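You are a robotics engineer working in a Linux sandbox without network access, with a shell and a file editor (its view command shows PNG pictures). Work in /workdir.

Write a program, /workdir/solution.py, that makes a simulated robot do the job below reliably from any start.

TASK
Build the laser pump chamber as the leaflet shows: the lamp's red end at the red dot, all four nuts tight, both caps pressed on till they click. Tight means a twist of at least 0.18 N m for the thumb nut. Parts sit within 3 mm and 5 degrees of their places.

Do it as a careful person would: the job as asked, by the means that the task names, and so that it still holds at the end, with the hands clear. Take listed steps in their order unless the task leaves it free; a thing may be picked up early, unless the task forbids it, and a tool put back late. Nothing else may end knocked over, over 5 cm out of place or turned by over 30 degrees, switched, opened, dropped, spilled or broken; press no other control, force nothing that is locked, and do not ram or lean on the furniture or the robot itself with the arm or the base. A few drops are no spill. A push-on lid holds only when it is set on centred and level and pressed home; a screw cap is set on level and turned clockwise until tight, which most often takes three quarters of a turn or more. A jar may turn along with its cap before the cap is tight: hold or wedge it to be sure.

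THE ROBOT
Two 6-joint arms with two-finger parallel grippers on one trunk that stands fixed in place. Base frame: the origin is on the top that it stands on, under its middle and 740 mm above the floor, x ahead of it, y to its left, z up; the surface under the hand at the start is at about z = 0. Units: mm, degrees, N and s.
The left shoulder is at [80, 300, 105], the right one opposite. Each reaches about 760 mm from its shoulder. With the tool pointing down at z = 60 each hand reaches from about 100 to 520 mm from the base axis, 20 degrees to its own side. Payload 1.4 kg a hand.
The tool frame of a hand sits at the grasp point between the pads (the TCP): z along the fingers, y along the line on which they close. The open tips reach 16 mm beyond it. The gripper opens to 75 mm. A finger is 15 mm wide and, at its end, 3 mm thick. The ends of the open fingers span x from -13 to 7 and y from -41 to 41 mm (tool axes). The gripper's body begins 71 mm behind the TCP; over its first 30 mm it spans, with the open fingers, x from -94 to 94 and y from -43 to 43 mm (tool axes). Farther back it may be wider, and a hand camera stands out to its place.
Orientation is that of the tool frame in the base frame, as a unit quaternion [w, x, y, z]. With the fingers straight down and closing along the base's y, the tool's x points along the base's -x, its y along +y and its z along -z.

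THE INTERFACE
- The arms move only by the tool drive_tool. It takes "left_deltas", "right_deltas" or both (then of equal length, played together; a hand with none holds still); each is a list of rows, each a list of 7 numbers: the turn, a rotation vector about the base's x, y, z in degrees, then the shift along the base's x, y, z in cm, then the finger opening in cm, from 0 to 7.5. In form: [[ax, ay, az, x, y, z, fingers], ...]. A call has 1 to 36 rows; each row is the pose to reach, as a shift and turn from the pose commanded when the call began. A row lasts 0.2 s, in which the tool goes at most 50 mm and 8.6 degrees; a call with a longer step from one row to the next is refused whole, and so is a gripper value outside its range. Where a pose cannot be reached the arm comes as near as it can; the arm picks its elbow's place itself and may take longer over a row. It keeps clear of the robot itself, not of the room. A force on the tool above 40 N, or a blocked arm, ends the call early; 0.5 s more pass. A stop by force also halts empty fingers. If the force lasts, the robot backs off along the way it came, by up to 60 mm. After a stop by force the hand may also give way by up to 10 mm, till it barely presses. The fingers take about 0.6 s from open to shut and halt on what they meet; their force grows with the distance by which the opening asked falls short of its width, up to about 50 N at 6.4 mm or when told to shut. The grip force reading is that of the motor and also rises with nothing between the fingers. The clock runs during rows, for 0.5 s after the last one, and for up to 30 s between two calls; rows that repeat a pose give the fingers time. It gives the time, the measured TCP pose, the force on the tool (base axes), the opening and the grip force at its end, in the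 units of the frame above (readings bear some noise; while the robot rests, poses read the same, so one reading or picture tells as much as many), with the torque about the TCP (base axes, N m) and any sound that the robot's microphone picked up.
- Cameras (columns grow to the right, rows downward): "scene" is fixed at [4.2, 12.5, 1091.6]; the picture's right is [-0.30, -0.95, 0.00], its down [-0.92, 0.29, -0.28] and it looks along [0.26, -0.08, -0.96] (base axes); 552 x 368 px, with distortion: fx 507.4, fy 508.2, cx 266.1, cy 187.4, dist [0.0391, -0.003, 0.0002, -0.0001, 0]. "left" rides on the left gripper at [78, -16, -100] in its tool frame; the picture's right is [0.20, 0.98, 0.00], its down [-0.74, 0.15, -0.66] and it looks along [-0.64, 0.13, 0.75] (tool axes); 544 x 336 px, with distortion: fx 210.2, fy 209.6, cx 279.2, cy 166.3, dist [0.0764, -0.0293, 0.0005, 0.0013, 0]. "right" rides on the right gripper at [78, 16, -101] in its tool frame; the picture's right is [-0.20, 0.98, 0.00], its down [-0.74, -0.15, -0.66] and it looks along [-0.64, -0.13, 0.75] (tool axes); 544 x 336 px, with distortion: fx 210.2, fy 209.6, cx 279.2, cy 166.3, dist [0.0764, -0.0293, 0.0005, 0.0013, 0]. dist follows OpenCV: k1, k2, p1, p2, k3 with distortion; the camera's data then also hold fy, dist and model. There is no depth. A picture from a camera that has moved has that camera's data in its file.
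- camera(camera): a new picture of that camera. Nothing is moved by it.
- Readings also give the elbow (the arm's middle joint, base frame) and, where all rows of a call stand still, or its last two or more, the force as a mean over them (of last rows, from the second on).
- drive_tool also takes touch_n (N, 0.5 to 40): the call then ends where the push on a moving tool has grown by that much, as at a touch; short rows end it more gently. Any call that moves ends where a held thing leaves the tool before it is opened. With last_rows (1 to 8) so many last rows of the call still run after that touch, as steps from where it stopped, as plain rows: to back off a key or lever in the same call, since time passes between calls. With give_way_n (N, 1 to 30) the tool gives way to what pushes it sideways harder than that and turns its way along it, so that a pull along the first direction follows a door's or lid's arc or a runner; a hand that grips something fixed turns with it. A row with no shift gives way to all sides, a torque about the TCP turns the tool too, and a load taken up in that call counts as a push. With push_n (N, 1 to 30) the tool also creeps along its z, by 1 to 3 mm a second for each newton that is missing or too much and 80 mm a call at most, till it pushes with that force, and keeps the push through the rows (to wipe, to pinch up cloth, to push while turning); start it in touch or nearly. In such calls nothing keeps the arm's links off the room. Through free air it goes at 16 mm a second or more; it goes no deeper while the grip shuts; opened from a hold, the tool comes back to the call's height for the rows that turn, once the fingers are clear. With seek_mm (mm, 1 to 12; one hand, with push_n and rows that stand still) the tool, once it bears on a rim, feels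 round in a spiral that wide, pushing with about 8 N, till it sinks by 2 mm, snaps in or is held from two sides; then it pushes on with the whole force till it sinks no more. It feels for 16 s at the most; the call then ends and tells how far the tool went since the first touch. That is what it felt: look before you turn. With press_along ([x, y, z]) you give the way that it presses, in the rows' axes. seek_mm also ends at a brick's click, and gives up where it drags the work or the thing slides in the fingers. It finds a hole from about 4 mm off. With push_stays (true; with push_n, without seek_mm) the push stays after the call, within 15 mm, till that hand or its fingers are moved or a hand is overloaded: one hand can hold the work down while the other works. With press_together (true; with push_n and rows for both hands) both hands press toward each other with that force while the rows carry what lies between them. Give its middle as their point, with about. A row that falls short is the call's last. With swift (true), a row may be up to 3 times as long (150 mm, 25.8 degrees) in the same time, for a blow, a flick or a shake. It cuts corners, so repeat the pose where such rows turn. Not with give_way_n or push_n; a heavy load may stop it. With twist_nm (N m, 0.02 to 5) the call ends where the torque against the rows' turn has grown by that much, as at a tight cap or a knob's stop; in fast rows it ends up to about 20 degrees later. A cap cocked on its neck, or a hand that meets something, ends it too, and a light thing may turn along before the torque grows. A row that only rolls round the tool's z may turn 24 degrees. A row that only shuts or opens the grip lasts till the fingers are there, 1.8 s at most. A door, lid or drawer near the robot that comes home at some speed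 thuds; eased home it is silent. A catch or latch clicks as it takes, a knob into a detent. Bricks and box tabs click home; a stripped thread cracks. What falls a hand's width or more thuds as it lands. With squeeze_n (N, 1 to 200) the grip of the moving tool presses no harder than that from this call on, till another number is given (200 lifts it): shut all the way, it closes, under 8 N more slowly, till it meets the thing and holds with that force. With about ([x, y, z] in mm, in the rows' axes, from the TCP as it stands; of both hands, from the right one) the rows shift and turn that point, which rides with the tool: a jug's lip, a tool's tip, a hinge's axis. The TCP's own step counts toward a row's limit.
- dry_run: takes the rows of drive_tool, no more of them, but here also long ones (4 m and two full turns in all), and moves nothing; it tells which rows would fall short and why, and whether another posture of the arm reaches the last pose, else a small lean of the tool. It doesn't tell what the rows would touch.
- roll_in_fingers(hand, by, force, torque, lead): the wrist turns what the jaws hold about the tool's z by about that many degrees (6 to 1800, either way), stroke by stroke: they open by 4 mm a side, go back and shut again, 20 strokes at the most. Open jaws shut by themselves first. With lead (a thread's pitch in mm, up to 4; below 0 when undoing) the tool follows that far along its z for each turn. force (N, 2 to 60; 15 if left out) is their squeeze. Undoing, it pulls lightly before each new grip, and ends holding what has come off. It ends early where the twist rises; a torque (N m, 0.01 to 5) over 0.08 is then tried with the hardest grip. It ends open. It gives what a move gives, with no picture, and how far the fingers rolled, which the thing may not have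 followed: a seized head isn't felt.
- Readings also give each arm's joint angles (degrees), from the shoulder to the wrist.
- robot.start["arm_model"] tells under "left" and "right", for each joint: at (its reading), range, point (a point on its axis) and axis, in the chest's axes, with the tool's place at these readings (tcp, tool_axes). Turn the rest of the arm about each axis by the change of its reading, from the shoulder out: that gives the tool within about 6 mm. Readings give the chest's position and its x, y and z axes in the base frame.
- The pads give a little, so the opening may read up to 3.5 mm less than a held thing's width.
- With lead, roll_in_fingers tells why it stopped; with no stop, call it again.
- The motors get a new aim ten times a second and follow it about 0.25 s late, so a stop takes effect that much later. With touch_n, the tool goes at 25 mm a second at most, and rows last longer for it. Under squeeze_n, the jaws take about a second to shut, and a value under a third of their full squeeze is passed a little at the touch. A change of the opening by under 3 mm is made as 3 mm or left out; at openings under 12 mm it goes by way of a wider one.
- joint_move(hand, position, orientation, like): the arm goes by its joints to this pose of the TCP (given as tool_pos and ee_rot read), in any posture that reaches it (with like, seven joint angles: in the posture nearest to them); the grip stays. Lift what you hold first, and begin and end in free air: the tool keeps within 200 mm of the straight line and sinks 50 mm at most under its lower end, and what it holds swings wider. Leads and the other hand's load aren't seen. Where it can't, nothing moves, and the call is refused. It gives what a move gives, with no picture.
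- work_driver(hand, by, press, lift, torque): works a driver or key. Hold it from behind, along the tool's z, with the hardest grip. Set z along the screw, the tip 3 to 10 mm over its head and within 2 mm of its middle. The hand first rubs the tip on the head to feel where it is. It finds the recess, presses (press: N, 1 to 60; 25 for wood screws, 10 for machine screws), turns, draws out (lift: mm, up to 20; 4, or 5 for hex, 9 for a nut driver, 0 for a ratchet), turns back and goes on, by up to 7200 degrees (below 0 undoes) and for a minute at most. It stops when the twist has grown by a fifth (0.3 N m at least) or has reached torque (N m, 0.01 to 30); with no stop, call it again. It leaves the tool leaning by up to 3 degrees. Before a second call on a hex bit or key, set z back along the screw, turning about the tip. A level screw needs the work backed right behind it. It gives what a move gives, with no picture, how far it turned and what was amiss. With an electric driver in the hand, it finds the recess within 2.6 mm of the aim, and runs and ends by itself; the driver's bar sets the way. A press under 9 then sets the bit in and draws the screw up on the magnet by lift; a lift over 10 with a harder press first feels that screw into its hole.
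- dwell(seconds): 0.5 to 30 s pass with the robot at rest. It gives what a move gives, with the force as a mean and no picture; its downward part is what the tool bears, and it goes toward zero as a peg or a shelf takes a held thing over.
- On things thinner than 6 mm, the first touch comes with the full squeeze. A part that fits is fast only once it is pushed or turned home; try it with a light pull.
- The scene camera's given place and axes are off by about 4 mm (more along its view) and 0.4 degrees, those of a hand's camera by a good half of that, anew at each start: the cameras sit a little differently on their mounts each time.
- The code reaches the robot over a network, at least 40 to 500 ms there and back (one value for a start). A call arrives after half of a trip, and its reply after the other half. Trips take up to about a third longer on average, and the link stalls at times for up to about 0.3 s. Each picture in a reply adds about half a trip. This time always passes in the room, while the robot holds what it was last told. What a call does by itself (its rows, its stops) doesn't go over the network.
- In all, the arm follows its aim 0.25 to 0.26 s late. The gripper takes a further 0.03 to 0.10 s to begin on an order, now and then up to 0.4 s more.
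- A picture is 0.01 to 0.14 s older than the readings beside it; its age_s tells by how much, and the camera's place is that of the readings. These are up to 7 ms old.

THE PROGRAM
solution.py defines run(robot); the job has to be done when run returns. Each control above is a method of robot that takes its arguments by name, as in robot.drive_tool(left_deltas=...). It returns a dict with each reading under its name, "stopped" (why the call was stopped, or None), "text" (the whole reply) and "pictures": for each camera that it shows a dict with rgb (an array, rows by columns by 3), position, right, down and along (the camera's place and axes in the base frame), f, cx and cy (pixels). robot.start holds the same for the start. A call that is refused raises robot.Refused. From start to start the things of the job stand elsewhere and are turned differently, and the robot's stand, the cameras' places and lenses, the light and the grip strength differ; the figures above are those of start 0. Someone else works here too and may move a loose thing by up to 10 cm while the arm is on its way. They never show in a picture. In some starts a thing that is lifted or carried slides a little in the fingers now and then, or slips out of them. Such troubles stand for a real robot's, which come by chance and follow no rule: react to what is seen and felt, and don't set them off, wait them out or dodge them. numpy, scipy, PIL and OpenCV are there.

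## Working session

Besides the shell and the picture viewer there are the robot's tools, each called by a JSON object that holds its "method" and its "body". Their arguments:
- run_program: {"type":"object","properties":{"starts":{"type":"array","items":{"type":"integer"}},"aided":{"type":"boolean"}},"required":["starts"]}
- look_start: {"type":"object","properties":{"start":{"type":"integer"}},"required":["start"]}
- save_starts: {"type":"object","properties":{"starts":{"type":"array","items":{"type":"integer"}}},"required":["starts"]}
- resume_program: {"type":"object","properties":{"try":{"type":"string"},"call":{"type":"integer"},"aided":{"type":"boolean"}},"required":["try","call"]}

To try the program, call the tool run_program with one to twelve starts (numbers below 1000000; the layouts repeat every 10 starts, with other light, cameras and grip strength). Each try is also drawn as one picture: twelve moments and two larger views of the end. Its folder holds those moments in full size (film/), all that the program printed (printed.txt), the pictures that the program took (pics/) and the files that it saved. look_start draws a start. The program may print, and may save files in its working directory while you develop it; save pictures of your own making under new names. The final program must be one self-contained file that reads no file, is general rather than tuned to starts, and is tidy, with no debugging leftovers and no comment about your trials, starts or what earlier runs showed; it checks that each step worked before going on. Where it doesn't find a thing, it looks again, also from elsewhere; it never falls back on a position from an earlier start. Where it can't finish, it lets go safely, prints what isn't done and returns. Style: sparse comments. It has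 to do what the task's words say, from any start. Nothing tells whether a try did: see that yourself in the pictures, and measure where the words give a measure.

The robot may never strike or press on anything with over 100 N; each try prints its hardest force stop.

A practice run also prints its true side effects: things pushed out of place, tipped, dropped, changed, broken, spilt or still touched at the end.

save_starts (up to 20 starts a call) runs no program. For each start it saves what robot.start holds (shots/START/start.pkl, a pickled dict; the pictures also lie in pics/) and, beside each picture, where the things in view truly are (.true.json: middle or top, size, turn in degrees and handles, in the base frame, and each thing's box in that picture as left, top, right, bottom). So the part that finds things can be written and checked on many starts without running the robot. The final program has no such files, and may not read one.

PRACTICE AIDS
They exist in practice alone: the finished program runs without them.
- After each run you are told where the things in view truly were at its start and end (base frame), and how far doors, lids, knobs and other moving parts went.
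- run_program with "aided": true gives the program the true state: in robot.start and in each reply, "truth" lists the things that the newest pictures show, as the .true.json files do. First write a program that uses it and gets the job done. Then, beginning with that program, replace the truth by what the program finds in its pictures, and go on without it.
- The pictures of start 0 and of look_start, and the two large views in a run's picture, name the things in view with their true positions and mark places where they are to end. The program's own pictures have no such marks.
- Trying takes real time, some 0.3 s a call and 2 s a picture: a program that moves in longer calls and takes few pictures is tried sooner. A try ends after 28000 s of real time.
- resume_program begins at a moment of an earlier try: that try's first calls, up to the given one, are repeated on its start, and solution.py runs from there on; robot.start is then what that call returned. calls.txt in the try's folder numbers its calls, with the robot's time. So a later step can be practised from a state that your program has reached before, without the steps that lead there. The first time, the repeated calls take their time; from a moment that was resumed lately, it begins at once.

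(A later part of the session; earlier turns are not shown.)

```bash
cd /workdir && sed -n 351,680p dev/p6_job.py
```

```text
    @staticmethod
    def check_hold(arm, view, others=(), wide=True):
        """Finds how the part sits in the fingers, where it may have slid."""
        kind, tool = arm.kind, view.pose @ inv(arm.mount)
        held, share = fit_part([view], kind, arm.held, [1, 0.5, 0.7, 0.6, 1.5, 0.6], others, 4, tool)
        if wide and share < 0.85:
            slid, better = fit_part([view], kind, arm.held, [6, 0.5, 7, 0.6, 11, 0.6], others, 40, tool, enough=0.8)
            if better > 1.08 * share: note('  wide', offset(arm.held, held), share, offset(arm.held, slid), better)
            if better > max(0.35, share * (1.12 if slid[2, 3] > held[2, 3] else 1.3)):
                held, share = slid, better
        note('hold', kind.name, share, offset(arm.held, held), arm.gap, truth(view, kind, tool @ held))
        arm.held, arm.match = held, share
        shot(view, [(kind.shape, tool @ held, True)] + [(shape, m, False) for shape, m in others])

    # ------------------------------------------------------------ placing

    def sight_seat(self, arm, local, wide=True):
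        """The tool pose that seats the held part, from one picture of both the part and the base."""
        view = arm.look()
        base = self.table.sight_base(arm, view)
        base = self.table.base if base is None else base
        self.check_hold(arm, view, self.table.assembly(base), wide)
        return base @ arm.kind.align(local, inv(base) @ arm.pose @ arm.held) @ inv(arm.held)

    def lower(self, arm, goal, leeway):
        """Lets the held part down to its seat, and rubs it in where it catches."""
        def height():
            return arm.pose[2, 3] - goal[2, 3]
        depth = arm.kind.depth
        arm.line(raised(goal, arm.kind.entry + 4), 10)
        for level in arm.kind.catches:
            if height() > level - 2.5:
                arm.line(raised(goal, level - 5), 10, in_touch=True, touch_n=12)
                note('  down', level, offset(arm.pose, goal))
            for rubs in range(5):
                if height() < max(level - 3.5, depth + 2.2):
                    break
                if rubs == 4:
                    return False
                arm.rub(raised(goal, height()), (4 + rubs, 4 + rubs), (1.5, -3, -6), rubs)
                note('  rub', level, offset(arm.pose, goal))
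        if height() > depth + 6:
            arm.line(raised(goal, depth + 2), 10, in_touch=True, touch_n=12)
        arm.rub(raised(goal, depth), (5, 2), (2, -2, -3.5))
        note('  home', offset(arm.pose, goal))
        if arm.kind in (FLAT, ARCH, ROD, LAMP):  # an edge may ride on a rail, or an end cap on a saddle
            heading = math.radians(yaw_of(self.table.base) + 90 * (arm.kind.axis == 1))
            arm.rub(goal, (11, 2), (-2, -3.5, -3.5), heading, veer=0)
            note('  along', offset(arm.pose, goal))
        return height() < depth + leeway + 0.8

    def is_seated(self, arm, seat, leeway):
        miss = offset(arm.pose @ inv(self.sight_seat(arm, seat.local, False)) @ self.table.base @ seat.local,
                      self.table.base @ seat.local)
        note('  seated', miss)
        return max(norm(miss[:2]), norm(miss[3:])) < leeway + 0.8 and miss[2] > -leeway

    @staticmethod
    def press_on(arm, goal):
        """Presses on a cap with shut fingertips, ever harder, till it clicks or they slide off."""
        top, force = raised(goal, 20), 3
        arm.line(raised(top, 8))
        arm.grip(0, 30)
        arm.centre(raised(top, 8))
        arm.line(raised(top, -6), 5)
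        touch = raised(arm.pose, -1)
        note('  on top', offset(arm.pose, top), arm.force)
        while force < 45 and not (arm.clicked or arm.stopped) and norm(offset(arm.pose, touch)[:3]) < 6 + 0.3 * force:
            arm.bear(touch, np.linspace(force, force + 6, 4))
            force += 6
            note('  press', force, offset(arm.pose, top), arm.force)
        if not arm.stopped:
            arm.bear(touch, np.linspace(force, 0, 6))
        arm.line(raised(top, 15))
        return arm.clicked

    def stroke(self, arm, nut):
        """Joint angles for the longest clockwise turn of the held nut."""
        tools = np.array([nut @ at(0, 0, 0, 7.5 * i) @ inv(arm.held) for i in range(24, -25, -1)])
        blocked = np.flatnonzero(np.isinf(self.costs(arm, tools, 3, 35, self.maps())))
        first, last = max(blocked[blocked < 24], default=-1) + 1, min(blocked[blocked > 24], default=49)
        return arm.solve(tools[max(min(first, 24), min(last - 26, 24)):last][:35], firmness=2, margin=1.5)[0]

    def start_thread(self, arm, goal):
        """Turns a nut into its thread, and tries with a light pull whether it has taken."""
        path = self.stroke(arm, raised(goal @ arm.held, 3))
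        note('  window', len(path), arm.place_on(path))
        arm.drive(path[arm.place_on(path):], in_touch=True)
        start = arm.pose
        arm.bear(start, (-3, -6, -9, -9))
        rise = arm.pose[2, 3] - start[2, 3]
        arm.bear(start, (-4, 0))
        note('  pulled', rise)
        return rise < 6

    def tighten(self, arm, goal):
        """Runs a nut down stroke by stroke till it is tight."""
        path = self.stroke(arm, raised(goal @ arm.held, 2.5))
        turned, drags, snug = 0, [], False
        while turned < 9 * 360:
            arm.grip(35)
            arm.drive(path[arm.place_on(path)::-1])
            arm.settle(arm.actual(path[:1])[0][0], 1.5)
            if (snug or turned > 5.7 * 360) and self.torque_up(arm, path, np.median([0.04] + drags[:6])) > 0.26:
                return True
            arm.grip(0, 28)
            if arm.gap < 20:
                break
            arm.drive(path[arm.place_on(path):], in_touch=True, twist_nm=0.15)
            snug = bool(arm.stopped) or arm.torque > 0.2
            drags += [] if snug else [arm.torque]
            turned += 7.5 * arm.place_on(path) + 5
            note('  stroke', turned, arm.torque, arm.gap, offset(arm.pose, arm.actual(path[-1:])[0][0]))
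        return False

    @staticmethod
    def torque_up(arm, path, drag):
        """Twists on slowly with the hardest grip. Returns the torque reached beyond the wrist's own drag."""
        arm.grip(0)
        readings = [0]
        for t in np.arange(0.4, min(4.1, len(path) - 1), 0.4):
            arm.drive(np.array([[np.interp(t, range(len(path)), joint) for joint in path.T]]), in_touch=True)
            readings.append(arm.torque - drag)
            if min(readings[-2:]) > 0.31:
                break
        note('  torque', drag, np.array(readings) * 10)
        arm.relax()
        return np.mean(readings[-2:])

    @staticmethod
    def let_go(arm, rise):
        arm.kind = None
        arm.relax()
        arm.grip(arm.gap + 9)
        arm.line(raised(arm.pose, rise))

    def place(self, arm, seat, tool):
        table, kind = self.table, seat.kind
        goal = table.base @ kind.align(seat.local, inv(table.base) @ tool @ arm.held) @ inv(arm.held)
        hover = raised(goal, kind.entry + 12)
        picked, match, arm.clicked = arm.held, arm.match, False
        self.travel(arm, hover)
        for go, (aside, leeway) in enumerate(((0, 2.2), (0, 3.3), (1.3, 3.6), (1.3, 3.6))):
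            arm.centre(hover)
            goal = at(*aside * unit(RANDOM.normal(size=2))) @ self.sight_seat(arm, seat.local)
            slid = offset(picked, arm.held)
            if go and (arm.match < 0.7 * match or slid[2] > 4.5 or abs(slid[4]) > 8):
                raise Retry(f'the {kind.name} has slid in the fingers')
            if self.lower(arm, goal, leeway) and (self.start_thread(arm, goal) if kind is NUT else
                                                  kind.axis == 2 or self.is_seated(arm, seat, leeway)):
                break
            note('  AGAIN', truth(arm.look(), kind, arm.pose @ arm.held))
            arm.line(raised(arm.pose, hover[2, 3] - arm.pose[2, 3]), 10, in_touch=True)
            arm.line(hover)
        else:
            raise Retry(f'the {kind.name} does not go into its seat', (kind, self.origin), fell=True)
        seat.found = kind.align(seat.local, inv(table.base) @ arm.pose @ arm.held)
        arm.kind = None
        self.fasten(arm, seat, goal)

    def fasten(self, arm, seat, goal):
        """Finishes a part that the hand has brought to its seat, and leaves it."""
        kind = seat.kind
        fast = kind is not NUT or self.tighten(arm, goal)
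        self.let_go(arm, kind.entry + 16)
        if kind in CAPS.values():
            fast = self.press_on(arm, goal)
        if self.inspect(arm, seat):
            fast = fast and seat.holds(seat.found, roughly=kind.axis == 2)
        elif not fast:
            seat.found = None
            raise Retry(f'the {kind.name} has left its seat', (kind, self.table.base @ seat.local), fell=True)
        if not fast:
            raise Retry(f'the {kind.name} is not home yet')
        seat.finish()

    def inspect(self, arm, seat):
        """Notes where a part that is built in lies. Returns whether it was seen."""
        table, kind, local = self.table, seat.kind, seat.found
        view = arm.look()
        seat.found = None
        base = table.sight_base(arm, view, extra=[(kind.shape, table.base @ local)])
        base = table.base if base is None else base
        pose, share = self.refit(view, kind, base @ local, [1.5, 1.5, 2, 1, 1, 1], base)
        seat.found = kind.align(inv(base) @ pose, local) if share > 0.4 else local
        note('PLACED', seat.name, share, offset(kind.align(seat.local, seat.found), seat.found), truth(view, kind, None))
        return share > 0.4

    def revisit(self, seat, whim):
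        """Brings an open hand over a part that is built in. Returns the arm and its pose for the grip."""
        pose = self.table.base @ seat.found
        plan = self.choose(self.plans(seat.kind, pose, pose), whim)
        if plan is None:
            raise Retry(f'the {seat.name} is out of reach')
        arm, hover = plan.arm, raised(plan.put, seat.kind.entry + 16)
        self.travel(arm, hover, plan.width + 12)
        arm.centre(hover)
        self.inspect(arm, seat)
        arm.held = inv(plan.put) @ pose
        return arm, self.table.base @ seat.found @ inv(arm.held)

    def make_room(self, seat, whim):
        """Slides the arched reflector away from a clamp's seat, which its end may overhang."""
        arch, side = next(s for s in self.table.seats if s.kind is ARCH), np.sign(seat.local[1, 3])
        if side * arch.found[1, 3] > (-0.5 if whim else 0.8):
            arm, tool = self.revisit(arch, whim)
            arm.feel(raised(tool, 1))
            arm.grip(0, 20)
            arm.line(at(0, -10 * side) @ tool, 4, in_touch=True)
            self.let_go(arm, 32)
            self.inspect(arm, arch)

    def move(self, plan):
        """Sets a part down elsewhere, and draws the fingers out from it."""
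        arm = plan.arm
        self.pick(plan)
        self.travel(arm, raised(plan.put, 30))
        arm.line(raised(plan.put, 8))
        arm.line(raised(plan.put, -10), 4, touch_n=10)
        note('  set down', offset(arm.pose, plan.put), arm.force)
        where, arm.kind = arm.pose @ arm.held, None
        arm.relax()
        arm.grip(arm.gap + 8)
        arm.line(drawn_back(arm.pose, 35), 6)
        self.examine(plan.kind, where)

    def put_back(self, arm):
        """Sets the held part down where it came from."""
        goal = self.origin @ inv(arm.held)
        self.travel(arm, raised(goal, 25))
        arm.feel(raised(goal, -3))
        self.table.sightings.append((0.3, arm.kind, self.origin))
        self.let_go(arm, 30)

    def free_hands(self):
        for arm in self.arms:
            if arm.kind:
                self.put_back(arm)
            elif arm.touching or arm.gap < 60 and arm.pose[2, 3] < 110:
                self.let_go(arm, 10)

    def fetch(self, seat, near, whim):
        """Picks up a part for the seat. If it lies badly, it is moved first, or else what is in the way."""
        table, kind, goal = self.table, seat.kind, self.table.base @ seat.local
        for moves in range(6):
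            self.search(kind, near)
            poses = table.poses(kind)
            if not poses:
                raise Retry(f'the {kind.name} is nowhere to be seen')
            plan = self.choose([plan for pose in poses if not kind.is_toppled(pose)
                                for plan in self.plans(kind, pose, goal)], whim)
            if plan:
                self.pick(plan)
                return plan
            parts = table.neighbours(kind, goal)
            if any(self.plans(kind, goal, goal)):
                parts += [(kind, pose) for pose in poses] + table.neighbours(kind, poses[0])
            plan = next(filter(None, (self.plan_move(*part, whim + 2 * moves) for part in parts)), None)
            if not plan:
                table.misses.append((kind, poses[0]))
                raise Retry(f'the {kind.name} cannot be gripped where it seems to lie', (kind, poses[0]), fell=True)
            self.move(plan)
            near = plan.put
        raise Retry(f'the {kind.name} does not come to lie as it should')

    def mend(self, seat, whim):
        """Finishes a part that lies at its seat, or else counts it among the loose ones again."""
        table, kind = self.table, seat.kind
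        arm, tool = self.revisit(seat, whim)
        if kind.axis == 2 and seat.holds(seat.found, roughly=True):
            arm.feel(raised(tool, 2))
            self.fasten(arm, seat, table.base @ kind.align(seat.local, seat.found) @ inv(arm.held))
        elif seat.holds(seat.found):
            seat.finish()
        else:
            table.sightings.append((1, kind, table.base @ seat.found))
            seat.found = None

    def install(self, seat):
        table, kind, lost, fell = self.table, seat.kind, None, False
        for attempt in range(12):
            try:
                if attempt:
                    self.free_hands()
                if fell and seat.found is None:
                    self.examine(*lost)
                    table.claim(seat)
                if seat.found is not None:
                    self.mend(seat, 2 * attempt)
                if not seat.fast:
                    if kind is CLAMP:
                        self.make_room(seat, 2 * attempt)
                    plan = self.fetch(seat, lost and lost[1], 2 * attempt)
                    self.place(plan.arm, seat, plan.put)
                return True
            except Retry as trouble:
                print(f'Trouble with the {seat.name}: {trouble}.')
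                lost, fell = trouble.lost or lost, trouble.fell or bool(trouble.lost and lost)
                if attempt:
                    table.fallen.add(kind)
        return False

    def build(self):
        self.survey()
        for seat in self.table.seats:
            checkpoint(self)
            if not self.install(seat):
                return

    def work(self):
        steps = [self.build, self.free_hands]
        for step in steps + [functools.partial(self.park, arm) for arm in self.arms]:
            try:
                step()
            except (Retry, self.robot.Refused, ArithmeticError, ValueError, LookupError, cv2.error) as trouble:
                note(__import__('traceback').format_exc())
                print(f'Gave up: {trouble}.')
            if self.table.leaflet is None:
                break
        left = [seat.name for seat in self.table.seats if not seat.fast]
        print('Not done: ' + ', '.join(left) + '.' if left else 'The pump chamber is built.')


def run(robot):
    Job(robot).work()
```

```bash
cd /workdir && cat dev/p4_arm.py
```

```text
# ---------------------------------------------------------------- arms

class Retry(Exception):
    """A step went wrong in a way that another go may mend. lost: a part's kind and its last known pose."""

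    def __init__(self, text, lost=None, fell=False):
        super().__init__(text)
        self.lost, self.fell = lost, fell


class Arm(Chain):
    """Moves one hand. Poses are where the tool truly is, as far as that has been learnt."""

    STIFFNESS = np.array([85, 85, 85, 10, 9, 9])  # N m per radian
    SWINGS = np.outer(np.repeat([1, -0.75, 0.55, -0.4, 0.25, -0.1, 0], 2), [0.55, 1.2, 1.2, 0.9, 0.7, 0.6])

    def __init__(self, robot, side):
        super().__init__(robot.start, side)
        self.robot, self.side = robot, side
        self.sign = 1 if side == 'left' else -1
        self.q = self.home.copy()
        self.opening, self.clicked, self.touching = 75.0, False, False
        self.kind = self.held = self.grey = None
        self.take(robot.start)
        self.aim = self.read
        picture = robot.start['pictures'][side]
        axes = Rotation.from_matrix(np.array([picture['right'], picture['down'], picture['along']]).T)
        self.mount = inv(self.read) @ frame(axes.as_matrix(), picture['position'])

    def take(self, reply):
        w, x, y, z = reply[self.side + '_ee_rot']
        self.read = frame(Rotation.from_quat([x, y, z, w]).as_matrix(), reply[self.side + '_tool_pos'])
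        rough = np.array(reply[self.side + '_joint angles'])[self.joints]
        motors = self.solve([self.read], self.nominal, rough, margin=-20)[0][0]
        self.q = np.clip(self.q, motors - self.PLAY, motors + self.PLAY)
        self.gap, self.torque = reply[self.side + '_finger_gap'], reply[self.side + '_moment'][2]
        self.force = np.array(reply[self.side + '_contact_force'])
        self.stopped, self.short = reply['stopped'], 'out of reach' in reply['text']
        self.clicked |= any(sound in str(reply.get('heard')) for sound in ('snap', 'click'))
        if reply.get('heard') or self.stopped or self.short:
            note('EVENT', reply.get('heard'), str(self.stopped)[:90], self.short)
        if self.stopped or self.short:
            self.aim = self.read
        if self.kind and (self.gap < 4 or 'left the tool' in str(self.stopped)):
            kind, self.kind = self.kind, None
            raise Retry(f'the {kind.name} slipped out of the fingers', (kind, self.pose @ self.held), fell=True)

    @property
    def pose(self):
        return self.actual([self.q])[0][0]

    def call(self, control, deltas, **options):
        rows = [[*map(float, d[3:]), *map(float, d[:3] / 10), self.opening / 10] for d in deltas]
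        try:
            return control(**{self.side + '_deltas': rows}, **options)
        except self.robot.Refused as refusal:
            raise Retry(f'a move was refused: {refusal}') from None

    def drive(self, path, in_touch=False, **options):
        """In free air each drive makes up for the lag of the last; in touch that would pile up force."""
        lead = self.PLAY * np.tanh(np.diff(np.vstack([self.q, path]), axis=0) / 0.05)
        frames = [self.aim if in_touch or self.touching else self.read]
        for goal in self.nominal(path + lead)[0]:
            start, step = frames[-1], offset(frames[-1], goal)
            n = 1 + int(max(norm(step[:3]) / 45, norm(step[3:]) / 8.3))
            frames += [nudge(start, step * (i + 1) / n) for i in range(n)]
        self.touching = in_touch
        for i in range(1, len(frames), 35):
            deltas = list(offset(frames[i - 1], np.array(frames[i:i + 35])))
            reply = self.call(self.robot.drive_tool, deltas + deltas[-1:], **options)
            self.q, self.aim = path[-1] - 2 * lead[-1], frames[-1]
            self.take(reply)
            if self.stopped or self.short:
                break

    def play(self, path, speed=30, **options):
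        """Drives through rows of joint angles at about speed mm a row."""
        path = np.vstack([self.q, path])
        frames = self.nominal(path)[0]
        steps = offset(frames[:-1], frames[1:])
        cost = np.max([np.linalg.norm(steps[:, :3], axis=1) / speed, np.linalg.norm(steps[:, 3:], axis=1) / 6,
                       np.abs(np.diff(path, axis=0)).max(1) / 9], 0)
        done = np.r_[0, np.cumsum(cost + 1e-6)]
        n = math.ceil(done[-1] * 1.25)
        t = np.arange(1, n + 1) / n
        t = done[-1] * (t - 0.24 * np.sin(2 * math.pi * t) / (2 * math.pi))
        self.drive(np.array([np.interp(t, done, joint) for joint in path.T]).T, **options)

    def reaches(self, poses):
        """Whether the arm gets through these poses without meeting the robot itself."""
        stops = self.solve(poses, firmness=1)[0]
        path = np.vstack([np.linspace(self.q, stops[0], 8)[1:], stops[1:]])
        return 'meet' not in self.call(self.robot.dry_run, offset(self.read, self.nominal(path)[0]))['text']

    def near(self, poses):
        return self.solve(poses, start=self.q, firmness=2, margin=1.5)[0]

    def place_on(self, path):
        return int(np.abs(path - self.q).max(1).argmin())

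    def line(self, goal, speed=20, **options):
        """Goes straight to a pose; the tool leans if it has to."""
        start = self.pose
        step = offset(start, goal)
        n = 1 + int(norm(step) / 15)
        self.play(self.near([nudge(start, step * (i + 1) / n) for i in range(n)]), speed, **options)

    def feel(self, goal):
        """Goes to a pose unless it touches something. The joints' friction may feign a touch, so it tries twice."""
        self.line(goal, touch_n=12)
        if self.stopped and norm(offset(self.pose, goal)) > 6:
            self.line(goal, touch_n=12)

    def settle(self, goal, within):
        for _ in range(2):
            miss = offset(self.pose, goal)
            if norm(miss[:2]) > within or abs(miss[2]) > 2 * within or norm(miss[3:]) > 1.2 * within:
                self.line(goal)

    def centre(self, goal):
        """Comes to rest at a nearby pose in dying swings, which leaves no joint held off by its friction."""
        self.drive(self.near([goal]) + self.SWINGS)

    def rub(self, pose, widths, heights, heading=0.0, veer=0.2):
        """Sweeps to and fro through a pose, in ever other directions, while sinking."""
        t = np.arange(1, 36)
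        sweep = np.linspace(*widths, 35) * np.sin(t * math.pi / 3.5)
        z = np.interp(t, (0, 27, 35), heights)
        shifts = np.c_[sweep * np.cos(heading + veer * t), sweep * np.sin(heading + veer * t), z]
        self.drive(self.near([at(*shift) @ pose for shift in shifts]), in_touch=True)

    def bear(self, pose, forces):
        """Pushes straight down at a pose, a force a row, by loading each joint's spring with its share."""
        q = self.near([pose])
        levers = -np.degrees(self.nominal(q)[1][0, 2]) / 1000
        self.drive(q + np.degrees(np.outer(forces, levers / self.STIFFNESS)), in_touch=True)

    def relax(self):
        self.line(self.pose, in_touch=True)

    def grip(self, opening, squeeze=200):
        self.opening = float(min(opening, 75))
        self.take(self.call(self.robot.drive_tool, np.zeros((2, 6)), squeeze_n=squeeze))

    def look(self):
        view = View(self.robot.camera(camera=self.side)['pictures'][self.side])
        view.q, view.gap = self.q, self.gap
        if self.grey is not None:
            self.prepare(view)
        return view

    def prepare(self, view):
        view.pose = self.actual([view.q])[0][0] @ self.mount
        view.free &= ~view.silhouette(hand_solids(view.gap), view.pose @ inv(self.mount), 3)
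        view.classify(self.grey)

    def find_mount(self, views):
        """Fits the camera's place on the hand to the fingers, which stand out in the mean of the pictures."""
        view = copy.copy(views[0])
        view.image, view.pose = np.mean([v.image for v in views], 0), np.eye(4)
        fingers = finger_edges(75)
        starts = [(0, 0, 0)] + list(itertools.product((-2.5, 2.5), repeat=3))
        x, share = max((fit([view], lambda x: [(fingers, inv(nudge(self.mount, x)), True)], [2.5] * 3 + [0.15] * 3,
                            (10, 6, 4, 3, 2, 2), [*s, 0, 0, 0]) for s in starts), key=lambda r: r[1])
        note('mount', share, x)
        if share > 0.6:
            self.mount = nudge(self.mount, x)
```

```bash
cd /workdir && ls runs | tail -30; cat n.sh; cat dev/x11.py; cat sol.sh
```

```text
039_start118
039_start119
039_start120
039_start121
039_start122
039_start123
039_start124
040_start118
041_start125
041_start126
041_start127
041_start128
041_start129
041_start130
041_start131
041_start132
041_start133
041_start134
042_start135
042_start136
042_start137
042_start138
042_start139
042_start140
042_start141
042_start142
042_start143
042_start144
042_start145
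042_start146
#!/bin/bash
# n.sh RUN A B [width]
awk -F'[# ]' -v a=$2 -v b=$3 '$2>=a&&$2<=b' $(ls -d /workdir/runs/$1* | head -1)/notes.txt | grep -v "   loose" | cut -c1-${4:-140}
# recovery test: let go of some parts on their way
DROPPED=set();RNG=[None]
_place,_play=Job.place,Arm.play
def place(self,arm,seat,tool):
    if RNG[0] is None:RNG[0]=np.random.default_rng(int(abs(self.robot.start['left_tool_pos'][0])*1000+77+abs(self.robot.start['right_tool_pos'][2])*10))
    if seat.name not in DROPPED:
        DROPPED.add(seat.name)
        if RNG[0].random()<(0.9 if seat.kind in (NUT,CLAMP) else 0.4):arm.cut=RNG[0].random()**1.2
    _place(self,arm,seat,tool)
def play(self,path,*a,**k):
    f=getattr(self,'cut',None)
    if f is None or len(path)<6:return _play(self,path,*a,**k)
    self.cut=None;_play(self,path[:2+int(f*(len(path)-2))],*a,**k)
    kind,self.kind=self.kind,None;where=self.pose@self.held
    note('DROP',kind.name,f,where[:3,3]);self.grip(self.gap+4)
    raise Retry(f'test drop',(kind,where),fell=True)
Job.place,Arm.play=place,play
_survey=Job.survey
def survey(self):
    _survey(self)
    for s in [s for s in self.table.seats if s.kind is NUT][1:]:s.fast=True
Job.survey=survey
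_lower=Job.lower
def lower(self,arm,goal,leeway):
    if arm.kind.axis==1 and leeway<3:
        d=3.0*(1 if RNG[0].random()<.5 else -1);note('SHIFT',d);goal=at(0,d)@goal
    if arm.kind in (FLAT,ARCH) and leeway<3:
        d=2.5*(1 if RNG[0].random()<.5 else -1);note('SHIFT',d);goal=at(d,0)@goal
    return _lower(self,arm,goal,leeway)
Job.lower=lower
#!/bin/bash
# sol.sh [run call [extra]] : write the dev stub
cd /workdir
echo "import sys;sys.path.insert(0,'/workdir/dev')
import devrun" > solution.py
if [ -z "$1" ]; then echo "def run(robot):devrun.main(robot)" >> solution.py
else echo "def run(robot):devrun.main(robot,${3:-None},('$1',$2))" >> solution.py; fi
```

```bash
cd /workdir && for r in runs/042_*; do echo "== $r"; awk '/plan flat reflector/{f=1} f&&/(SHIFT|  down|  rub|  home|  along|  seated|PLACED flat|AGAIN)/{print} /PLACED flat/{if(f&&$0!~/xxxx/){c++}} /plan laser rod/{exit}' $r/notes.txt | cut -c1-130 | head -16; done | head -150
```

```text
== runs/042_start135
#101 SHIFT -2.50
#103   down 24 [0.5 1.5 -22.9 0.1 0.3 0.2]
#104   rub 24 [1.3 0.6 -16.6 -0.0 -0.0 0.1]
#106   home [-0.4 1.8 -1.3 0.4 0.3 -0.1]
#107   along [-0.5 1.9 -1.1 0.6 0.6 -0.0]
#108   seated [1.3 0.9 -0.1 -2.9 0.9 -0.2]
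#109   AGAIN Terr[-0.2 -1.8 -1.6]y-90t1
#115   down 24 [0.4 0.3 -17.5 -0.2 -0.1 0.0]
#117   home [0.4 0.3 1.0 0.3 0.0 -0.1]
#118   along [0.1 0.4 0.7 0.3 0.0 -0.1]
#119   seated [-0.2 0.5 -0.2 0.6 -0.1 -0.4]
#123 PLACED flat reflector 0.52 [0.2 0.6 0.4 0.0 -0.1 0.2] T[333.0 -50.0 27.0]y-90t0
== runs/042_start136
#107 SHIFT 2.50
#109   down 24 [-0.1 1.2 -19.1 0.1 0.2 0.1]
#111   home [-1.3 1.1 -2.3 0.6 0.7 0.1]
#112   along [1.9 0.4 -0.1 0.4 0.1 0.1]
#113   seated [-0.6 -0.2 -0.5 0.8 0.1 0.0]
#117 PLACED flat reflector 0.55 [0.3 0.8 -0.0 -0.1 -0.3 0.1] T[333.0 1.0 27.0]y-90t0
== runs/042_start137
#130 SHIFT 2.50
#132   down 24 [1.1 0.3 -21.4 -0.3 0.0 0.2]
#133   rub 24 [0.5 -0.4 -14.1 -0.0 0.0 0.1]
#135   home [-1.7 0.6 -0.3 0.4 0.5 -0.1]
#136   along [-2.7 0.3 -0.0 0.2 0.9 0.1]
#137   seated [-5.6 -0.5 -1.0 0.8 1.0 0.2]
#138   AGAIN Terr[1.2 -1.0 -1.2]y-90t1
#144   down 24 [-0.4 -1.8 -22.7 0.2 0.3 -0.0]
#145   rub 24 [1.8 0.2 -15.3 -0.2 -0.2 0.1]
#147   home [-0.9 0.4 -1.1 0.4 0.4 -0.2]
#148   along [-1.8 0.1 -0.9 0.2 0.9 -0.0]
#149   seated [-3.0 -0.5 -1.4 1.5 0.6 0.6]
#153 PLACED flat reflector 0.64 [3.4 1.0 1.2 -0.3 -1.5 0.0] T[336.0 1.0 29.0]y-90t3
#158 PLACED flat reflector 0.66 [3.4 0.5 2.1 0.5 -2.1 0.0] T[336.0 1.0 29.0]y-90t3
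#182 PLACED flat reflector 0.63 [2.6 1.6 1.7 -0.4 -3.5 0.2] T[335.0 1.0 29.0]y-90t3
#209 PLACED flat reflector 0.64 [-0.4 1.5 0.5 -0.4 -0.2 0.1] T[333.0 1.0 27.0]y-90t0
== runs/042_start138
== runs/042_start139
#127 SHIFT -2.50
#129   down 24 [-1.4 0.6 -22.7 0.3 0.2 0.1]
#130   rub 24 [1.0 0.6 -16.9 -0.0 -0.1 0.2]
#132   home [-0.8 1.1 -0.9 0.2 0.3 0.2]
#133   along [-1.4 0.8 -0.5 0.3 0.6 0.1]
#134   seated [0.6 0.6 -1.4 -0.2 0.6 -0.1]
#138 PLACED flat reflector 0.60 [0.5 -0.1 -0.2 0.7 -0.5 0.6] T[333.0 1.0 27.0]y-90t0
== runs/042_start140
#121 SHIFT -2.50
#123   down 24 [1.2 -0.7 -19.3 0.2 -0.0 -0.1]
#125   home [-0.5 -0.1 1.3 -0.0 0.5 -0.0]
#126   along [-0.2 -0.5 1.4 -0.0 0.5 -0.1]
#127   seated [1.4 0.3 0.3 -0.2 0.4 0.2]
#131 PLACED flat reflector 0.68 [-0.6 0.3 1.4 -0.3 0.1 -0.4] T[333.0 -1.0 27.0]y-90t0
== runs/042_start141
#133 SHIFT -2.50
#135   down 24 [-0.9 -0.6 -18.2 -0.1 -0.1 0.1]
#137   home [-0.7 1.0 0.1 0.2 0.3 0.2]
#138   along [-1.2 0.6 0.2 0.3 0.4 0.2]
#139   seated [1.0 -0.1 0.2 1.0 0.5 0.0]
#143 PLACED flat reflector 0.61 [-0.2 -0.1 0.4 0.5 -0.5 0.1] T[333.0 -50.0 27.0]y-90t0
== runs/042_start142
#602 SHIFT -2.50
#604   down 24 [-0.2 0.3 -21.6 -0.1 0.1 0.1]
#605   rub 24 [1.5 1.2 -15.6 -0.0 0.1 0.1]
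#607   home [0.0 1.1 -1.1 0.4 0.1 -0.1]
#608   along [-0.5 1.7 -0.7 0.5 0.5 0.0]
#609   seated [1.3 1.7 -1.1 0.5 0.6 -0.6]
#613 PLACED flat reflector 0.60 [0.3 0.1 0.2 1.5 -0.6 0.1] T[333.0 -49.0 27.0]y-90t0
== runs/042_start143
#148 SHIFT -2.50
#150   down 24 [-0.1 1.0 -21.1 0.0 0.4 0.0]
#151   rub 24 [1.6 0.7 -14.8 -0.0 0.0 -0.1]
#153   home [-1.7 1.3 0.2 0.3 0.4 -0.2]
#154   along [-1.9 2.2 0.2 0.6 0.4 -0.1]
#155   seated [0.1 2.0 -0.5 0.8 0.5 -0.5]
#159 PLACED flat reflector 0.44 [0.5 -0.4 0.5 -0.2 0.2 -0.0] T[333.0 -1.0 27.0]y-90t0
== runs/042_start144
#126 SHIFT -2.50
#128   down 24 [0.9 -1.0 -21.2 -0.3 -0.0 0.2]
#129   rub 24 [1.0 -0.1 -13.0 0.1 -0.1 0.1]
#131   home [-0.3 0.5 -1.3 0.9 0.2 0.2]
#132   along [-1.7 0.8 -1.1 0.8 0.7 0.1]
#133   seated [0.3 1.0 -1.0 1.5 0.8 -0.1]
#137 PLACED flat reflector 0.67 [0.3 1.2 0.4 0.1 -0.4 0.2] T[333.0 -49.0 27.0]y-90t0
== runs/042_start145
#320 SHIFT 2.50
#322   down 24 [0.8 0.3 -20.4 0.1 0.0 0.2]
#324   home [0.3 1.8 -11.8 1.2 1.2 0.0]
#325   along [-2.1 3.6 -8.5 1.7 1.3 0.3]
#326   AGAIN Terr[-1.5 -2.5 -0.4]y-89t11
#350 SHIFT -2.50
#352   down 24 [0.3 0.8 -22.0 -0.1 0.0 0.2]
#353   rub 24 [-1.9 1.0 -20.6 0.4 0.6 0.1]
#354   rub 24 [-0.4 0.8 -20.5 0.1 0.2 -0.1]
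#355   rub 24 [-3.6 2.4 -20.2 0.7 0.5 -0.0]
#357   home [-2.1 3.8 -9.9 1.7 1.1 -0.0]
#358   along [-3.3 3.4 -7.5 1.7 1.1 0.1]
#359   AGAIN Terr[-0.3 -6.2 -7.5]y-89t12
#383 SHIFT -2.50
#385   down 24 [0.5 0.4 -19.6 -0.2 0.0 0.2]
#387   home [0.2 1.1 -12.5 1.2 0.7 -0.1]
== runs/042_start146
#209 SHIFT -2.50
#211   down 24 [-0.7 0.9 -23.1 -0.0 0.2 0.1]
#212   rub 24 [1.0 0.4 -17.3 -0.1 -0.1 0.1]
#214   home [-0.9 1.7 -0.7 0.4 0.3 0.0]
#215   along [-1.3 1.2 -0.3 0.4 0.8 0.0]
#216   seated [0.3 1.0 -1.0 -0.8 1.1 -0.4]
#220 PLACED flat reflector 0.56 [-0.1 0.1 -0.3 1.3 -0.4 0.6] T[333.0 1.0 27.0]y-90t0
```

```bash
cd /workdir && awk '/plan flat reflector/{f=1} f&&/(SHIFT|  down|  rub|  home|  along|  seated|PLACED flat|AGAIN|plan flat|hold flat|gripped)/{print} /plan laser rod/{exit}' runs/042_start145/notes.txt | cut -c1-150 | tail -42; echo; awk '/plan flat reflector/{f=1} f&&/(SHIFT|  down|  rub|  home|  along|  seated|PLACED flat|AGAIN|plan flat|hold flat|gripped)/{print} /plan laser rod/{exit}' runs/042_start137/notes.txt | cut -c1-150 | tail -42
```

```text
#379 hold flat reflector 0.69 [-0.7 0.5 -0.7 0.1 -0.2 0.5] 53.80 Terr[0.4 0.3 -2.7]y-7t1
#383 hold flat reflector 0.56 [-0.5 -0.2 0.3 0.2 0.9 0.6] 53.80 Terr[0.2 -1.2 -0.9]y-90t2
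#383 SHIFT -2.50
#385   down 24 [0.5 0.4 -19.6 -0.2 0.0 0.2]
#387   home [0.2 1.1 -12.5 1.2 0.7 -0.1]
#388   along [-2.4 2.2 -11.8 1.5 1.2 -0.1]
#389   AGAIN Terr[-0.1 -3.7 -1.0]y-89t14
#393 hold flat reflector 0.55 [2.9 0.3 2.1 0.1 14.0 -0.6] 53.80 Terr[0.5 -1.2 -0.9]y-90t17
#399 plan flat reflector 5.69 left 16 11.17 [-0.0 10.8 20.2] -6.13 -89.96 [332.7 -38.7 40.4] 10.00
#408 gripped [-0.2 -1.2 0.4 -0.0 -0.3 -0.1] [0.2 0.5 1.6 0.0 -0.0 -0.1] 53.80
#410 hold flat reflector 0.67 [0.3 0.7 0.3 -0.0 0.1 0.4] 53.80 Terr[1.1 0.8 -3.9]y-6t1
#413 hold flat reflector 0.55 [0.1 -0.4 -0.7 -0.6 1.3 -0.2] 53.80 Terr[0.7 -0.4 -0.1]y-90t1
#413 SHIFT 2.50
#415   down 24 [1.1 -0.0 -22.8 -0.2 -0.0 0.1]
#416   rub 24 [0.8 0.4 -14.5 0.0 -0.1 0.1]
#418   home [-1.2 1.0 -0.4 0.4 0.4 -0.0]
#419   along [-1.3 1.4 -0.6 0.6 0.8 -0.1]
#420 hold flat reflector 0.54 [-0.2 0.1 0.0 -0.2 0.4 -0.2] 53.80 Terr[-1.1 -1.8 -1.2]y-90t0
#420   seated [-4.8 1.0 -1.3 0.1 1.2 -0.3]
#421   AGAIN Terr[-1.1 -1.8 -1.2]y-90t0
#425 hold flat reflector 0.57 [0.5 -0.1 -0.3 0.1 0.3 0.2] 53.80 Terr[0.4 -0.3 -0.7]y-90t2
#427   down 24 [1.4 0.1 -22.8 -0.1 0.0 -0.2]
#428   rub 24 [2.4 -0.1 -13.8 -0.1 -0.2 0.1]
#430   home [0.2 1.8 -1.6 0.7 0.6 0.0]
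#431   along [-1.9 1.7 -0.9 0.8 0.9 -0.0]
#432 hold flat reflector 0.50 [0.0 0.0 0.1 -0.0 0.6 0.0] 53.80 Terr[-0.1 -1.1 -1.0]y-90t1
#432   seated [-2.9 1.3 -1.6 0.2 1.1 -0.0]
#436 PLACED flat reflector 0.53 [-2.6 -0.1 1.4 -0.4 0.4 -0.1] T[337.0 -50.0 29.0]y-90t3
#439 plan flat reflector 4.90 right 16 0.52 [0.0 -16.0 19.5] 89.89 89.89 [330.2 -65.4 41.2] 0.52
#442 PLACED flat reflector 0.66 [-2.8 -0.7 2.7 0.2 0.7 0.1] T[337.0 -50.0 29.0]y-90t3
#443 plan flat reflector 5.24 right 16 10.27 [0.0 -2.8 20.2] 90.11 90.04 [332.7 -52.3 40.4] 10.00
#451 gripped [-0.2 0.1 -4.2 -0.4 0.5 0.0] [-1.9 -1.9 -0.7 -0.3 0.2 -0.0] 53.60
#453 hold flat reflector 0.61 [0.4 -0.1 1.2 0.1 0.8 0.2] 53.60 Terr[0.5 1.3 0.3]y-90t2
#456 hold flat reflector 0.62 [-0.0 0.0 0.1 0.1 -0.1 -0.0] 53.60 Terr[-0.1 1.2 -0.6]y-90t1
#456 SHIFT 2.50
#458   down 24 [0.2 -0.6 -20.7 -0.1 0.2 0.2]
#459   rub 24 [2.6 0.7 -14.1 0.1 -0.1 -0.0]
#461   home [1.7 0.1 0.1 -0.2 0.2 0.0]
#462   along [1.8 0.0 0.6 -0.1 0.1 0.0]
#463 hold flat reflector 0.61 [-0.4 -0.0 -0.6 0.1 1.2 0.3] 53.60 Terr[0.2 1.3 0.2]y-90t0
#463   seated [-0.6 -0.5 -0.4 1.1 0.1 0.3]
#467 PLACED flat reflector 0.66 [0.1 0.0 0.6 -0.7 -0.0 -0.1] T[333.0 -50.0 27.0]y-90t0

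#116 plan flat reflector 3.97 left 16 0.16 [-0.0 16.0 19.5] -25.01 -90.63 [334.4 15.4 39.7] 0.00
#124 gripped [0.9 0.8 -2.6 0.1 0.2 0.1] [0.9 -0.1 1.6 -0.2 -0.3 0.1] 53.80
#126 hold flat reflector 0.72 [-0.9 0.7 -0.2 0.4 -0.7 0.1] 53.80 Terr[3.2 -1.5 -0.2]y-24t0
#130 hold flat reflector 0.61 [0.3 -0.6 -0.9 -0.4 1.1 -0.3] 53.80 Terr[1.8 -1.8 -0.2]y-89t2
#130 SHIFT 2.50
#132   down 24 [1.1 0.3 -21.4 -0.3 0.0 0.2]
#133   rub 24 [0.5 -0.4 -14.1 -0.0 0.0 0.1]
#135   home [-1.7 0.6 -0.3 0.4 0.5 -0.1]
#136   along [-2.7 0.3 -0.0 0.2 0.9 0.1]
#137 hold flat reflector 0.63 [0.5 -0.1 -0.1 -0.1 -0.5 0.1] 53.80 Terr[1.2 -1.0 -1.2]y-90t1
#137   seated [-5.6 -0.5 -1.0 0.8 1.0 0.2]
#138   AGAIN Terr[1.2 -1.0 -1.2]y-90t1
#142 hold flat reflector 0.64 [0.3 0.1 -0.5 -0.2 0.8 0.1] 53.80 Terr[2.1 -0.2 0.3]y-90t2
#144   down 24 [-0.4 -1.8 -22.7 0.2 0.3 -0.0]
#145   rub 24 [1.8 0.2 -15.3 -0.2 -0.2 0.1]
#147   home [-0.9 0.4 -1.1 0.4 0.4 -0.2]
#148   along [-1.8 0.1 -0.9 0.2 0.9 -0.0]
#149 hold flat reflector 0.60 [0.4 0.4 0.3 0.4 -1.2 0.7] 53.80 Terr[1.8 -0.9 -1.1]y-90t1
#149   seated [-3.0 -0.5 -1.4 1.5 0.6 0.6]
#153 PLACED flat reflector 0.64 [3.4 1.0 1.2 -0.3 -1.5 0.0] T[336.0 1.0 29.0]y-90t3
#155 plan flat reflector 5.65 right 16 9.80 [0.0 -2.8 20.2] 89.39 89.39 [337.1 -2.3 41.7] 9.80
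#158 PLACED flat reflector 0.66 [3.4 0.5 2.1 0.5 -2.1 0.0] T[336.0 1.0 29.0]y-90t3
#160 plan flat reflector 5.79 left 16 4.93 [-0.0 9.4 19.9] -90.61 -90.63 [334.3 8.8 40.1] 5.00
#167 gripped [1.9 0.8 -3.9 0.1 0.1 0.1] [1.9 -0.5 3.1 0.1 -0.5 -0.1] 60.50
#179 plan flat reflector 5.63 left 16 10.79 [0.0 2.8 20.2] -90.33 -90.33 [335.7 4.1 42.6] 10.79
#182 PLACED flat reflector 0.63 [2.6 1.6 1.7 -0.4 -3.5 0.2] T[335.0 1.0 29.0]y-90t3
#184 plan flat reflector 5.65 right 16 10.26 [-0.0 -2.8 20.2] 89.55 89.37 [334.2 -3.4 40.4] 10.00
#192 gripped [1.1 -0.6 1.0 -0.2 0.1 -0.3] [2.6 2.6 1.2 0.3 -1.4 0.3] 57.00
#205 plan flat reflector 5.33 left 16 0.52 [0.0 16.0 19.5] -90.77 -90.77 [333.6 16.6 39.5] 0.52
#209 PLACED flat reflector 0.64 [-0.4 1.5 0.5 -0.4 -0.2 0.1] T[333.0 1.0 27.0]y-90t0
```

```bash
cd /workdir && for r in runs/042_*; do echo "== $r"; awk '/plan arched reflector/{f=1} f&&/(SHIFT|  home|  along|  seated|PLACED arch|AGAIN)/{print} /plan clamp/{exit}' $r/notes.txt | cut -c1-130 | head -8; done | head -90
```

```text
== runs/042_start135
#193 SHIFT 2.50
#198   home [2.2 -0.4 -0.2 0.1 -0.1 0.1]
#199   along [2.0 -0.4 -0.5 0.2 -0.0 0.0]
#200   seated [-0.8 -1.1 -0.7 0.8 0.0 0.0]
#204 PLACED arched reflector 0.72 [1.0 1.5 0.3 -0.2 0.1 -0.1] T[334.0 -48.0 46.0]y-90t0
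== runs/042_start136
#238 SHIFT -2.50
#243   home [-0.9 0.8 -0.2 0.3 0.2 -0.1]
#244   along [-0.5 0.4 -0.4 0.4 0.3 -0.1]
#245   seated [1.4 -0.2 -0.6 0.4 0.4 -0.2]
#249 PLACED arched reflector 0.73 [-0.6 0.6 0.6 -0.3 -0.1 0.2] T[332.0 1.0 46.0]y-90t0
== runs/042_start137
#387 SHIFT -2.50
#393   home [-0.3 0.1 -0.6 0.2 0.2 0.0]
#394   along [-0.7 0.3 -0.6 0.3 0.3 0.0]
#395   seated [0.6 -0.5 -0.7 0.3 0.4 -0.1]
#399 PLACED arched reflector 0.78 [-0.0 1.3 0.9 -0.3 0.1 0.1] T[333.0 1.0 46.0]y90t0
== runs/042_start138
== runs/042_start139
#209 SHIFT -2.50
#214   home [-0.8 0.3 -0.3 0.2 0.4 -0.1]
#215   along [-0.1 0.7 -0.4 0.1 0.6 0.2]
#216   seated [1.3 -0.2 -0.7 0.1 0.6 0.1]
#220 PLACED arched reflector 0.78 [-0.9 0.8 0.8 -0.2 0.3 -0.0] T[332.0 1.0 46.0]y-90t0
== runs/042_start140
#204 SHIFT -2.50
#211   home [-0.1 0.5 -0.0 0.1 0.4 0.0]
#212   along [0.1 0.0 0.0 0.1 0.5 0.1]
#213   seated [1.7 -0.8 -0.6 0.6 0.4 0.0]
#217 PLACED arched reflector 0.77 [-0.7 1.5 0.5 -0.3 -0.1 0.1] T[332.0 2.0 46.0]y-90t0
== runs/042_start141
#244 SHIFT -2.50
#249   home [-0.0 1.2 -1.0 0.3 0.3 0.1]
#250   along [0.0 0.5 -1.0 0.3 0.5 0.0]
#251   seated [1.2 0.1 -0.8 0.1 1.0 -0.2]
#255 PLACED arched reflector 0.77 [-0.2 1.4 0.6 0.0 0.3 0.2] T[333.0 -49.0 46.0]y-90t0
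== runs/042_start142
#676 SHIFT -2.50
#681   home [0.1 0.1 -0.1 0.3 0.5 0.2]
#682   along [-0.2 -0.2 0.0 0.3 0.5 0.2]
#683   seated [1.4 -0.6 -0.6 0.2 0.5 0.1]
#687 PLACED arched reflector 0.73 [-0.9 1.2 0.7 0.2 0.6 -0.1] T[332.0 -49.0 46.0]y-90t0
== runs/042_start143
#254 SHIFT 2.50
#261   home [0.2 0.5 -2.2 0.3 0.3 -0.0]
#262   along [1.9 -0.3 0.2 0.2 -0.1 -0.0]
#263   seated [-0.8 -1.0 -0.5 0.4 -0.4 -0.1]
#267 PLACED arched reflector 0.63 [0.2 1.3 0.5 -0.5 0.3 -0.1] T[333.0 1.0 46.0]y-90t0
== runs/042_start144
#196 SHIFT 2.50
#204   home [1.1 0.4 -3.5 0.3 0.4 0.3]
#205   along [1.9 -0.1 -0.3 -0.0 -0.0 0.3]
#206   seated [-0.8 -0.1 -0.6 0.2 0.0 0.0]
#210 PLACED arched reflector 0.79 [0.6 1.1 0.8 -0.2 0.1 -0.1] T[334.0 -49.0 46.0]y-90t0
== runs/042_start145
#632 SHIFT 2.50
#637   home [2.0 0.5 -0.8 0.2 0.2 0.2]
#638   along [1.9 -0.2 -0.7 0.3 0.3 0.1]
#639   seated [-0.9 -0.7 -1.0 0.5 0.1 -0.0]
#643 PLACED arched reflector 0.72 [0.8 1.5 0.4 -0.0 0.4 -0.1] T[334.0 -48.0 46.0]y-90t0
== runs/042_start146
#298 SHIFT -2.50
#303   home [-0.1 1.1 -1.8 0.2 0.2 0.1]
#304   along [-0.5 0.6 1.1 0.2 0.4 -0.0]
#305   seated [1.4 0.0 0.1 0.4 0.5 -0.1]
#309 PLACED arched reflector 0.73 [-0.7 0.2 0.4 -0.7 -0.0 -0.1] T[332.0 0.0 46.0]y-90t0
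```

```bash
cd /workdir && cat dev/devrun.py | head -90; cat dev/x9.py; ls runs/042_start137 | head -30
```

```text
"""dev wrapper: loads the pieces, logs every call for offline replay"""
import sys,glob,pickle,time,os,traceback,numpy as np,cv2
sys.path.insert(0,'/workdir/dev');sys.path.insert(0,'/workdir')
import types
MOD=sys.modules['job']=types.ModuleType('job');G=MOD.__dict__;N=[0];N0=[0];SAVE=[None]
np.set_printoptions(suppress=True,linewidth=220,precision=2)
def fmt(a):
    if isinstance(a,(float,np.floating)):return f'{a:.2f}'
    if isinstance(a,np.ndarray):return '['+' '.join(f'{x:.1f}' for x in a.ravel())+']'
    if isinstance(a,tuple):return '('+' '.join(fmt(x) for x in a)+')'
    return str(a)
LOG=[]
def note(*a):LOG.append(f'#{N[0]} '+' '.join(fmt(x) for x in a))
def draw(v,items,sc=2):
    im=cv2.resize(v.image.clip(0,255).astype(np.uint8),None,fx=sc,fy=sc,interpolation=cv2.INTER_CUBIC)
    for i,p,px,n in v.outlines(items):
        if 1:
            e,w=v.snap(px,n,2)
            for a,ee,ww in zip(px,e,w):
                c=(0,255,0) if ww>.4 and abs(ee)<.6 else (255,0,0) if ww>.4 else (0,120,255)
                cv2.circle(im,tuple(int(t) for t in ((a+.5)*sc-.5).round()),1,c,-1)
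    return im[::-1,::-1,::-1]
SHOT=[None]
def shot(v,items):
    if SHOT[0]:cv2.imwrite(f'{SHOT[0]}/{N[0]:04d}_{len(os.listdir(SHOT[0]))}.jpg',draw(v,items))
class P(pickle.Pickler):
    def persistent_id(s,o):
        if isinstance(o,G['Kind']):return o.name
        if isinstance(o,(Rec,Replay)):return 'robot'
def checkpoint(job):
    note('CHECKPOINT');job._rs=(G['RANDOM'].bit_generator.state,G.get('RNG'),G.get('DROPPED'))
    if SAVE[0]:P(open(f'{SAVE[0]}/state_{N[0]}.pkl','wb')).dump(job)
def restore(path,robot):
    kinds={k.name:k for k in list(G.values())+list(G['CAPS'].values()) if isinstance(k,G['Kind'])};kinds['robot']=robot
    u=type('U',(pickle.Unpickler,),{'persistent_load':lambda s,n:kinds[n]})(open(path,'rb'))
    N[0]=N0[0]=int(path.split('_')[-1][:-4]);job=u.load();job.table.__dict__.setdefault('misses',[])
    if hasattr(job,'_rs'):
        G['RANDOM'].bit_generator.state=job._rs[0]
        if job._rs[1] and 'RNG' in G:G['RNG'],G['DROPPED']=job._rs[1:]
    def rest():
        for seat in job.table.seats:
            if not seat.fast:
                G['checkpoint'](job)
                if not job.install(seat):return
    G['Job'].build=lambda self:rest()
    if 'patch' in G:G['patch'](job)
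    return job
def go(robot,state):
    if state:restore(state,robot).work()
    else:G['run'](robot)
LAST=[None]
NAMES={'saddle':'saddle','clamp':'clamp','flat reflector':'flat','arched reflector':'arched','laser rod':'laser rod','lamp':'lamp','cover':'cover','thumb nut':'thumb nut','blue cap':'blue port','orange cap':'orange port'}
def truth(view,kind,pose):
    T=[t for t in (LAST[0] or []) if NAMES[kind.name] in t['name']]
    if not T:return ''
    p=(view.pose@[0,0,110,1])[:3] if pose is None else (pose@np.r_[(kind.points.min(0)+kind.points.max(0))/2,1])[:3]
    t=min(T,key=lambda t:np.linalg.norm(t['centre']-p))
    return 'T'+(fmt(np.array(t['centre'])) if pose is None else 'err'+fmt(p-t['centre']))+f"y{t['yaw']:.0f}t{t['tilt']}"
G.update(fmt=fmt,truth=truth,checkpoint=checkpoint,note=note,shot=shot,print=lambda *a:(note('PRINT',*a),print(*a)))
def load(extra=None):
    for f in sorted(glob.glob('/workdir/dev/p[0-9]_*.py'))+([extra] if extra else []):exec(compile(open(f).read(),f,'exec'),G)
class Rec:
    def __init__(s,r):
        s.r=r;s.start=r.start;s.Refused=r.Refused;s.f=open('log.pkl','wb');pickle.dump(dict(r.start),s.f)
    def __getattr__(s,name):
        def call(**k):
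            N[0]+=1
            try:o=getattr(s.r,name)(**k)
            except s.Refused as e:pickle.dump((name,k,str(e)),s.f);note('REFUSED',e);raise
            pickle.dump((name,k,dict(o)),s.f);s.f.flush();LAST[0]=o.get('truth');open('notes.txt','w').write('\n'.join(LOG)+'\n');return o
        return call
def read(d):
    f=open(d+'/log.pkl','rb');st=pickle.load(f);L=[]
    try:
        while 1:L.append(pickle.load(f))
    except EOFError:pass
    return st,L
class End(BaseException):pass
class Replay:
    class Refused(Exception):pass
    def __init__(s,d,upto=1e9):s.start,s.L=read(d);s.upto=upto
    def __getattr__(s,name):
        def call(**k):
            i=N[0]-N0[0]
            if i>=len(s.L) or N[0]>=s.upto or s.L[i][0]!=name:raise End()
            o=s.L[i][2];N[0]+=1
            if isinstance(o,str):raise s.Refused(o)
            LAST[0]=o.get('truth')
            return o
        return call
# resume after a drop: examine, install that seat, stop
def patch(job):
    def build(self):
        seat=next(s for s in self.table.seats if not s.fast)
        self.examine(seat.kind,self.where)
        self.install(seat)
    Job.build=build
calls.txt
extra.py
film
film.png
log.pkl
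notes.txt
pics
printed.txt
solution.py
state_114.pkl
state_209.pkl
state_239.pkl
state_297.pkl
state_399.pkl
state_40.pkl
state_446.pkl
state_548.pkl
state_570.pkl
state_677.pkl
state_728.pkl
state_87.pkl
```

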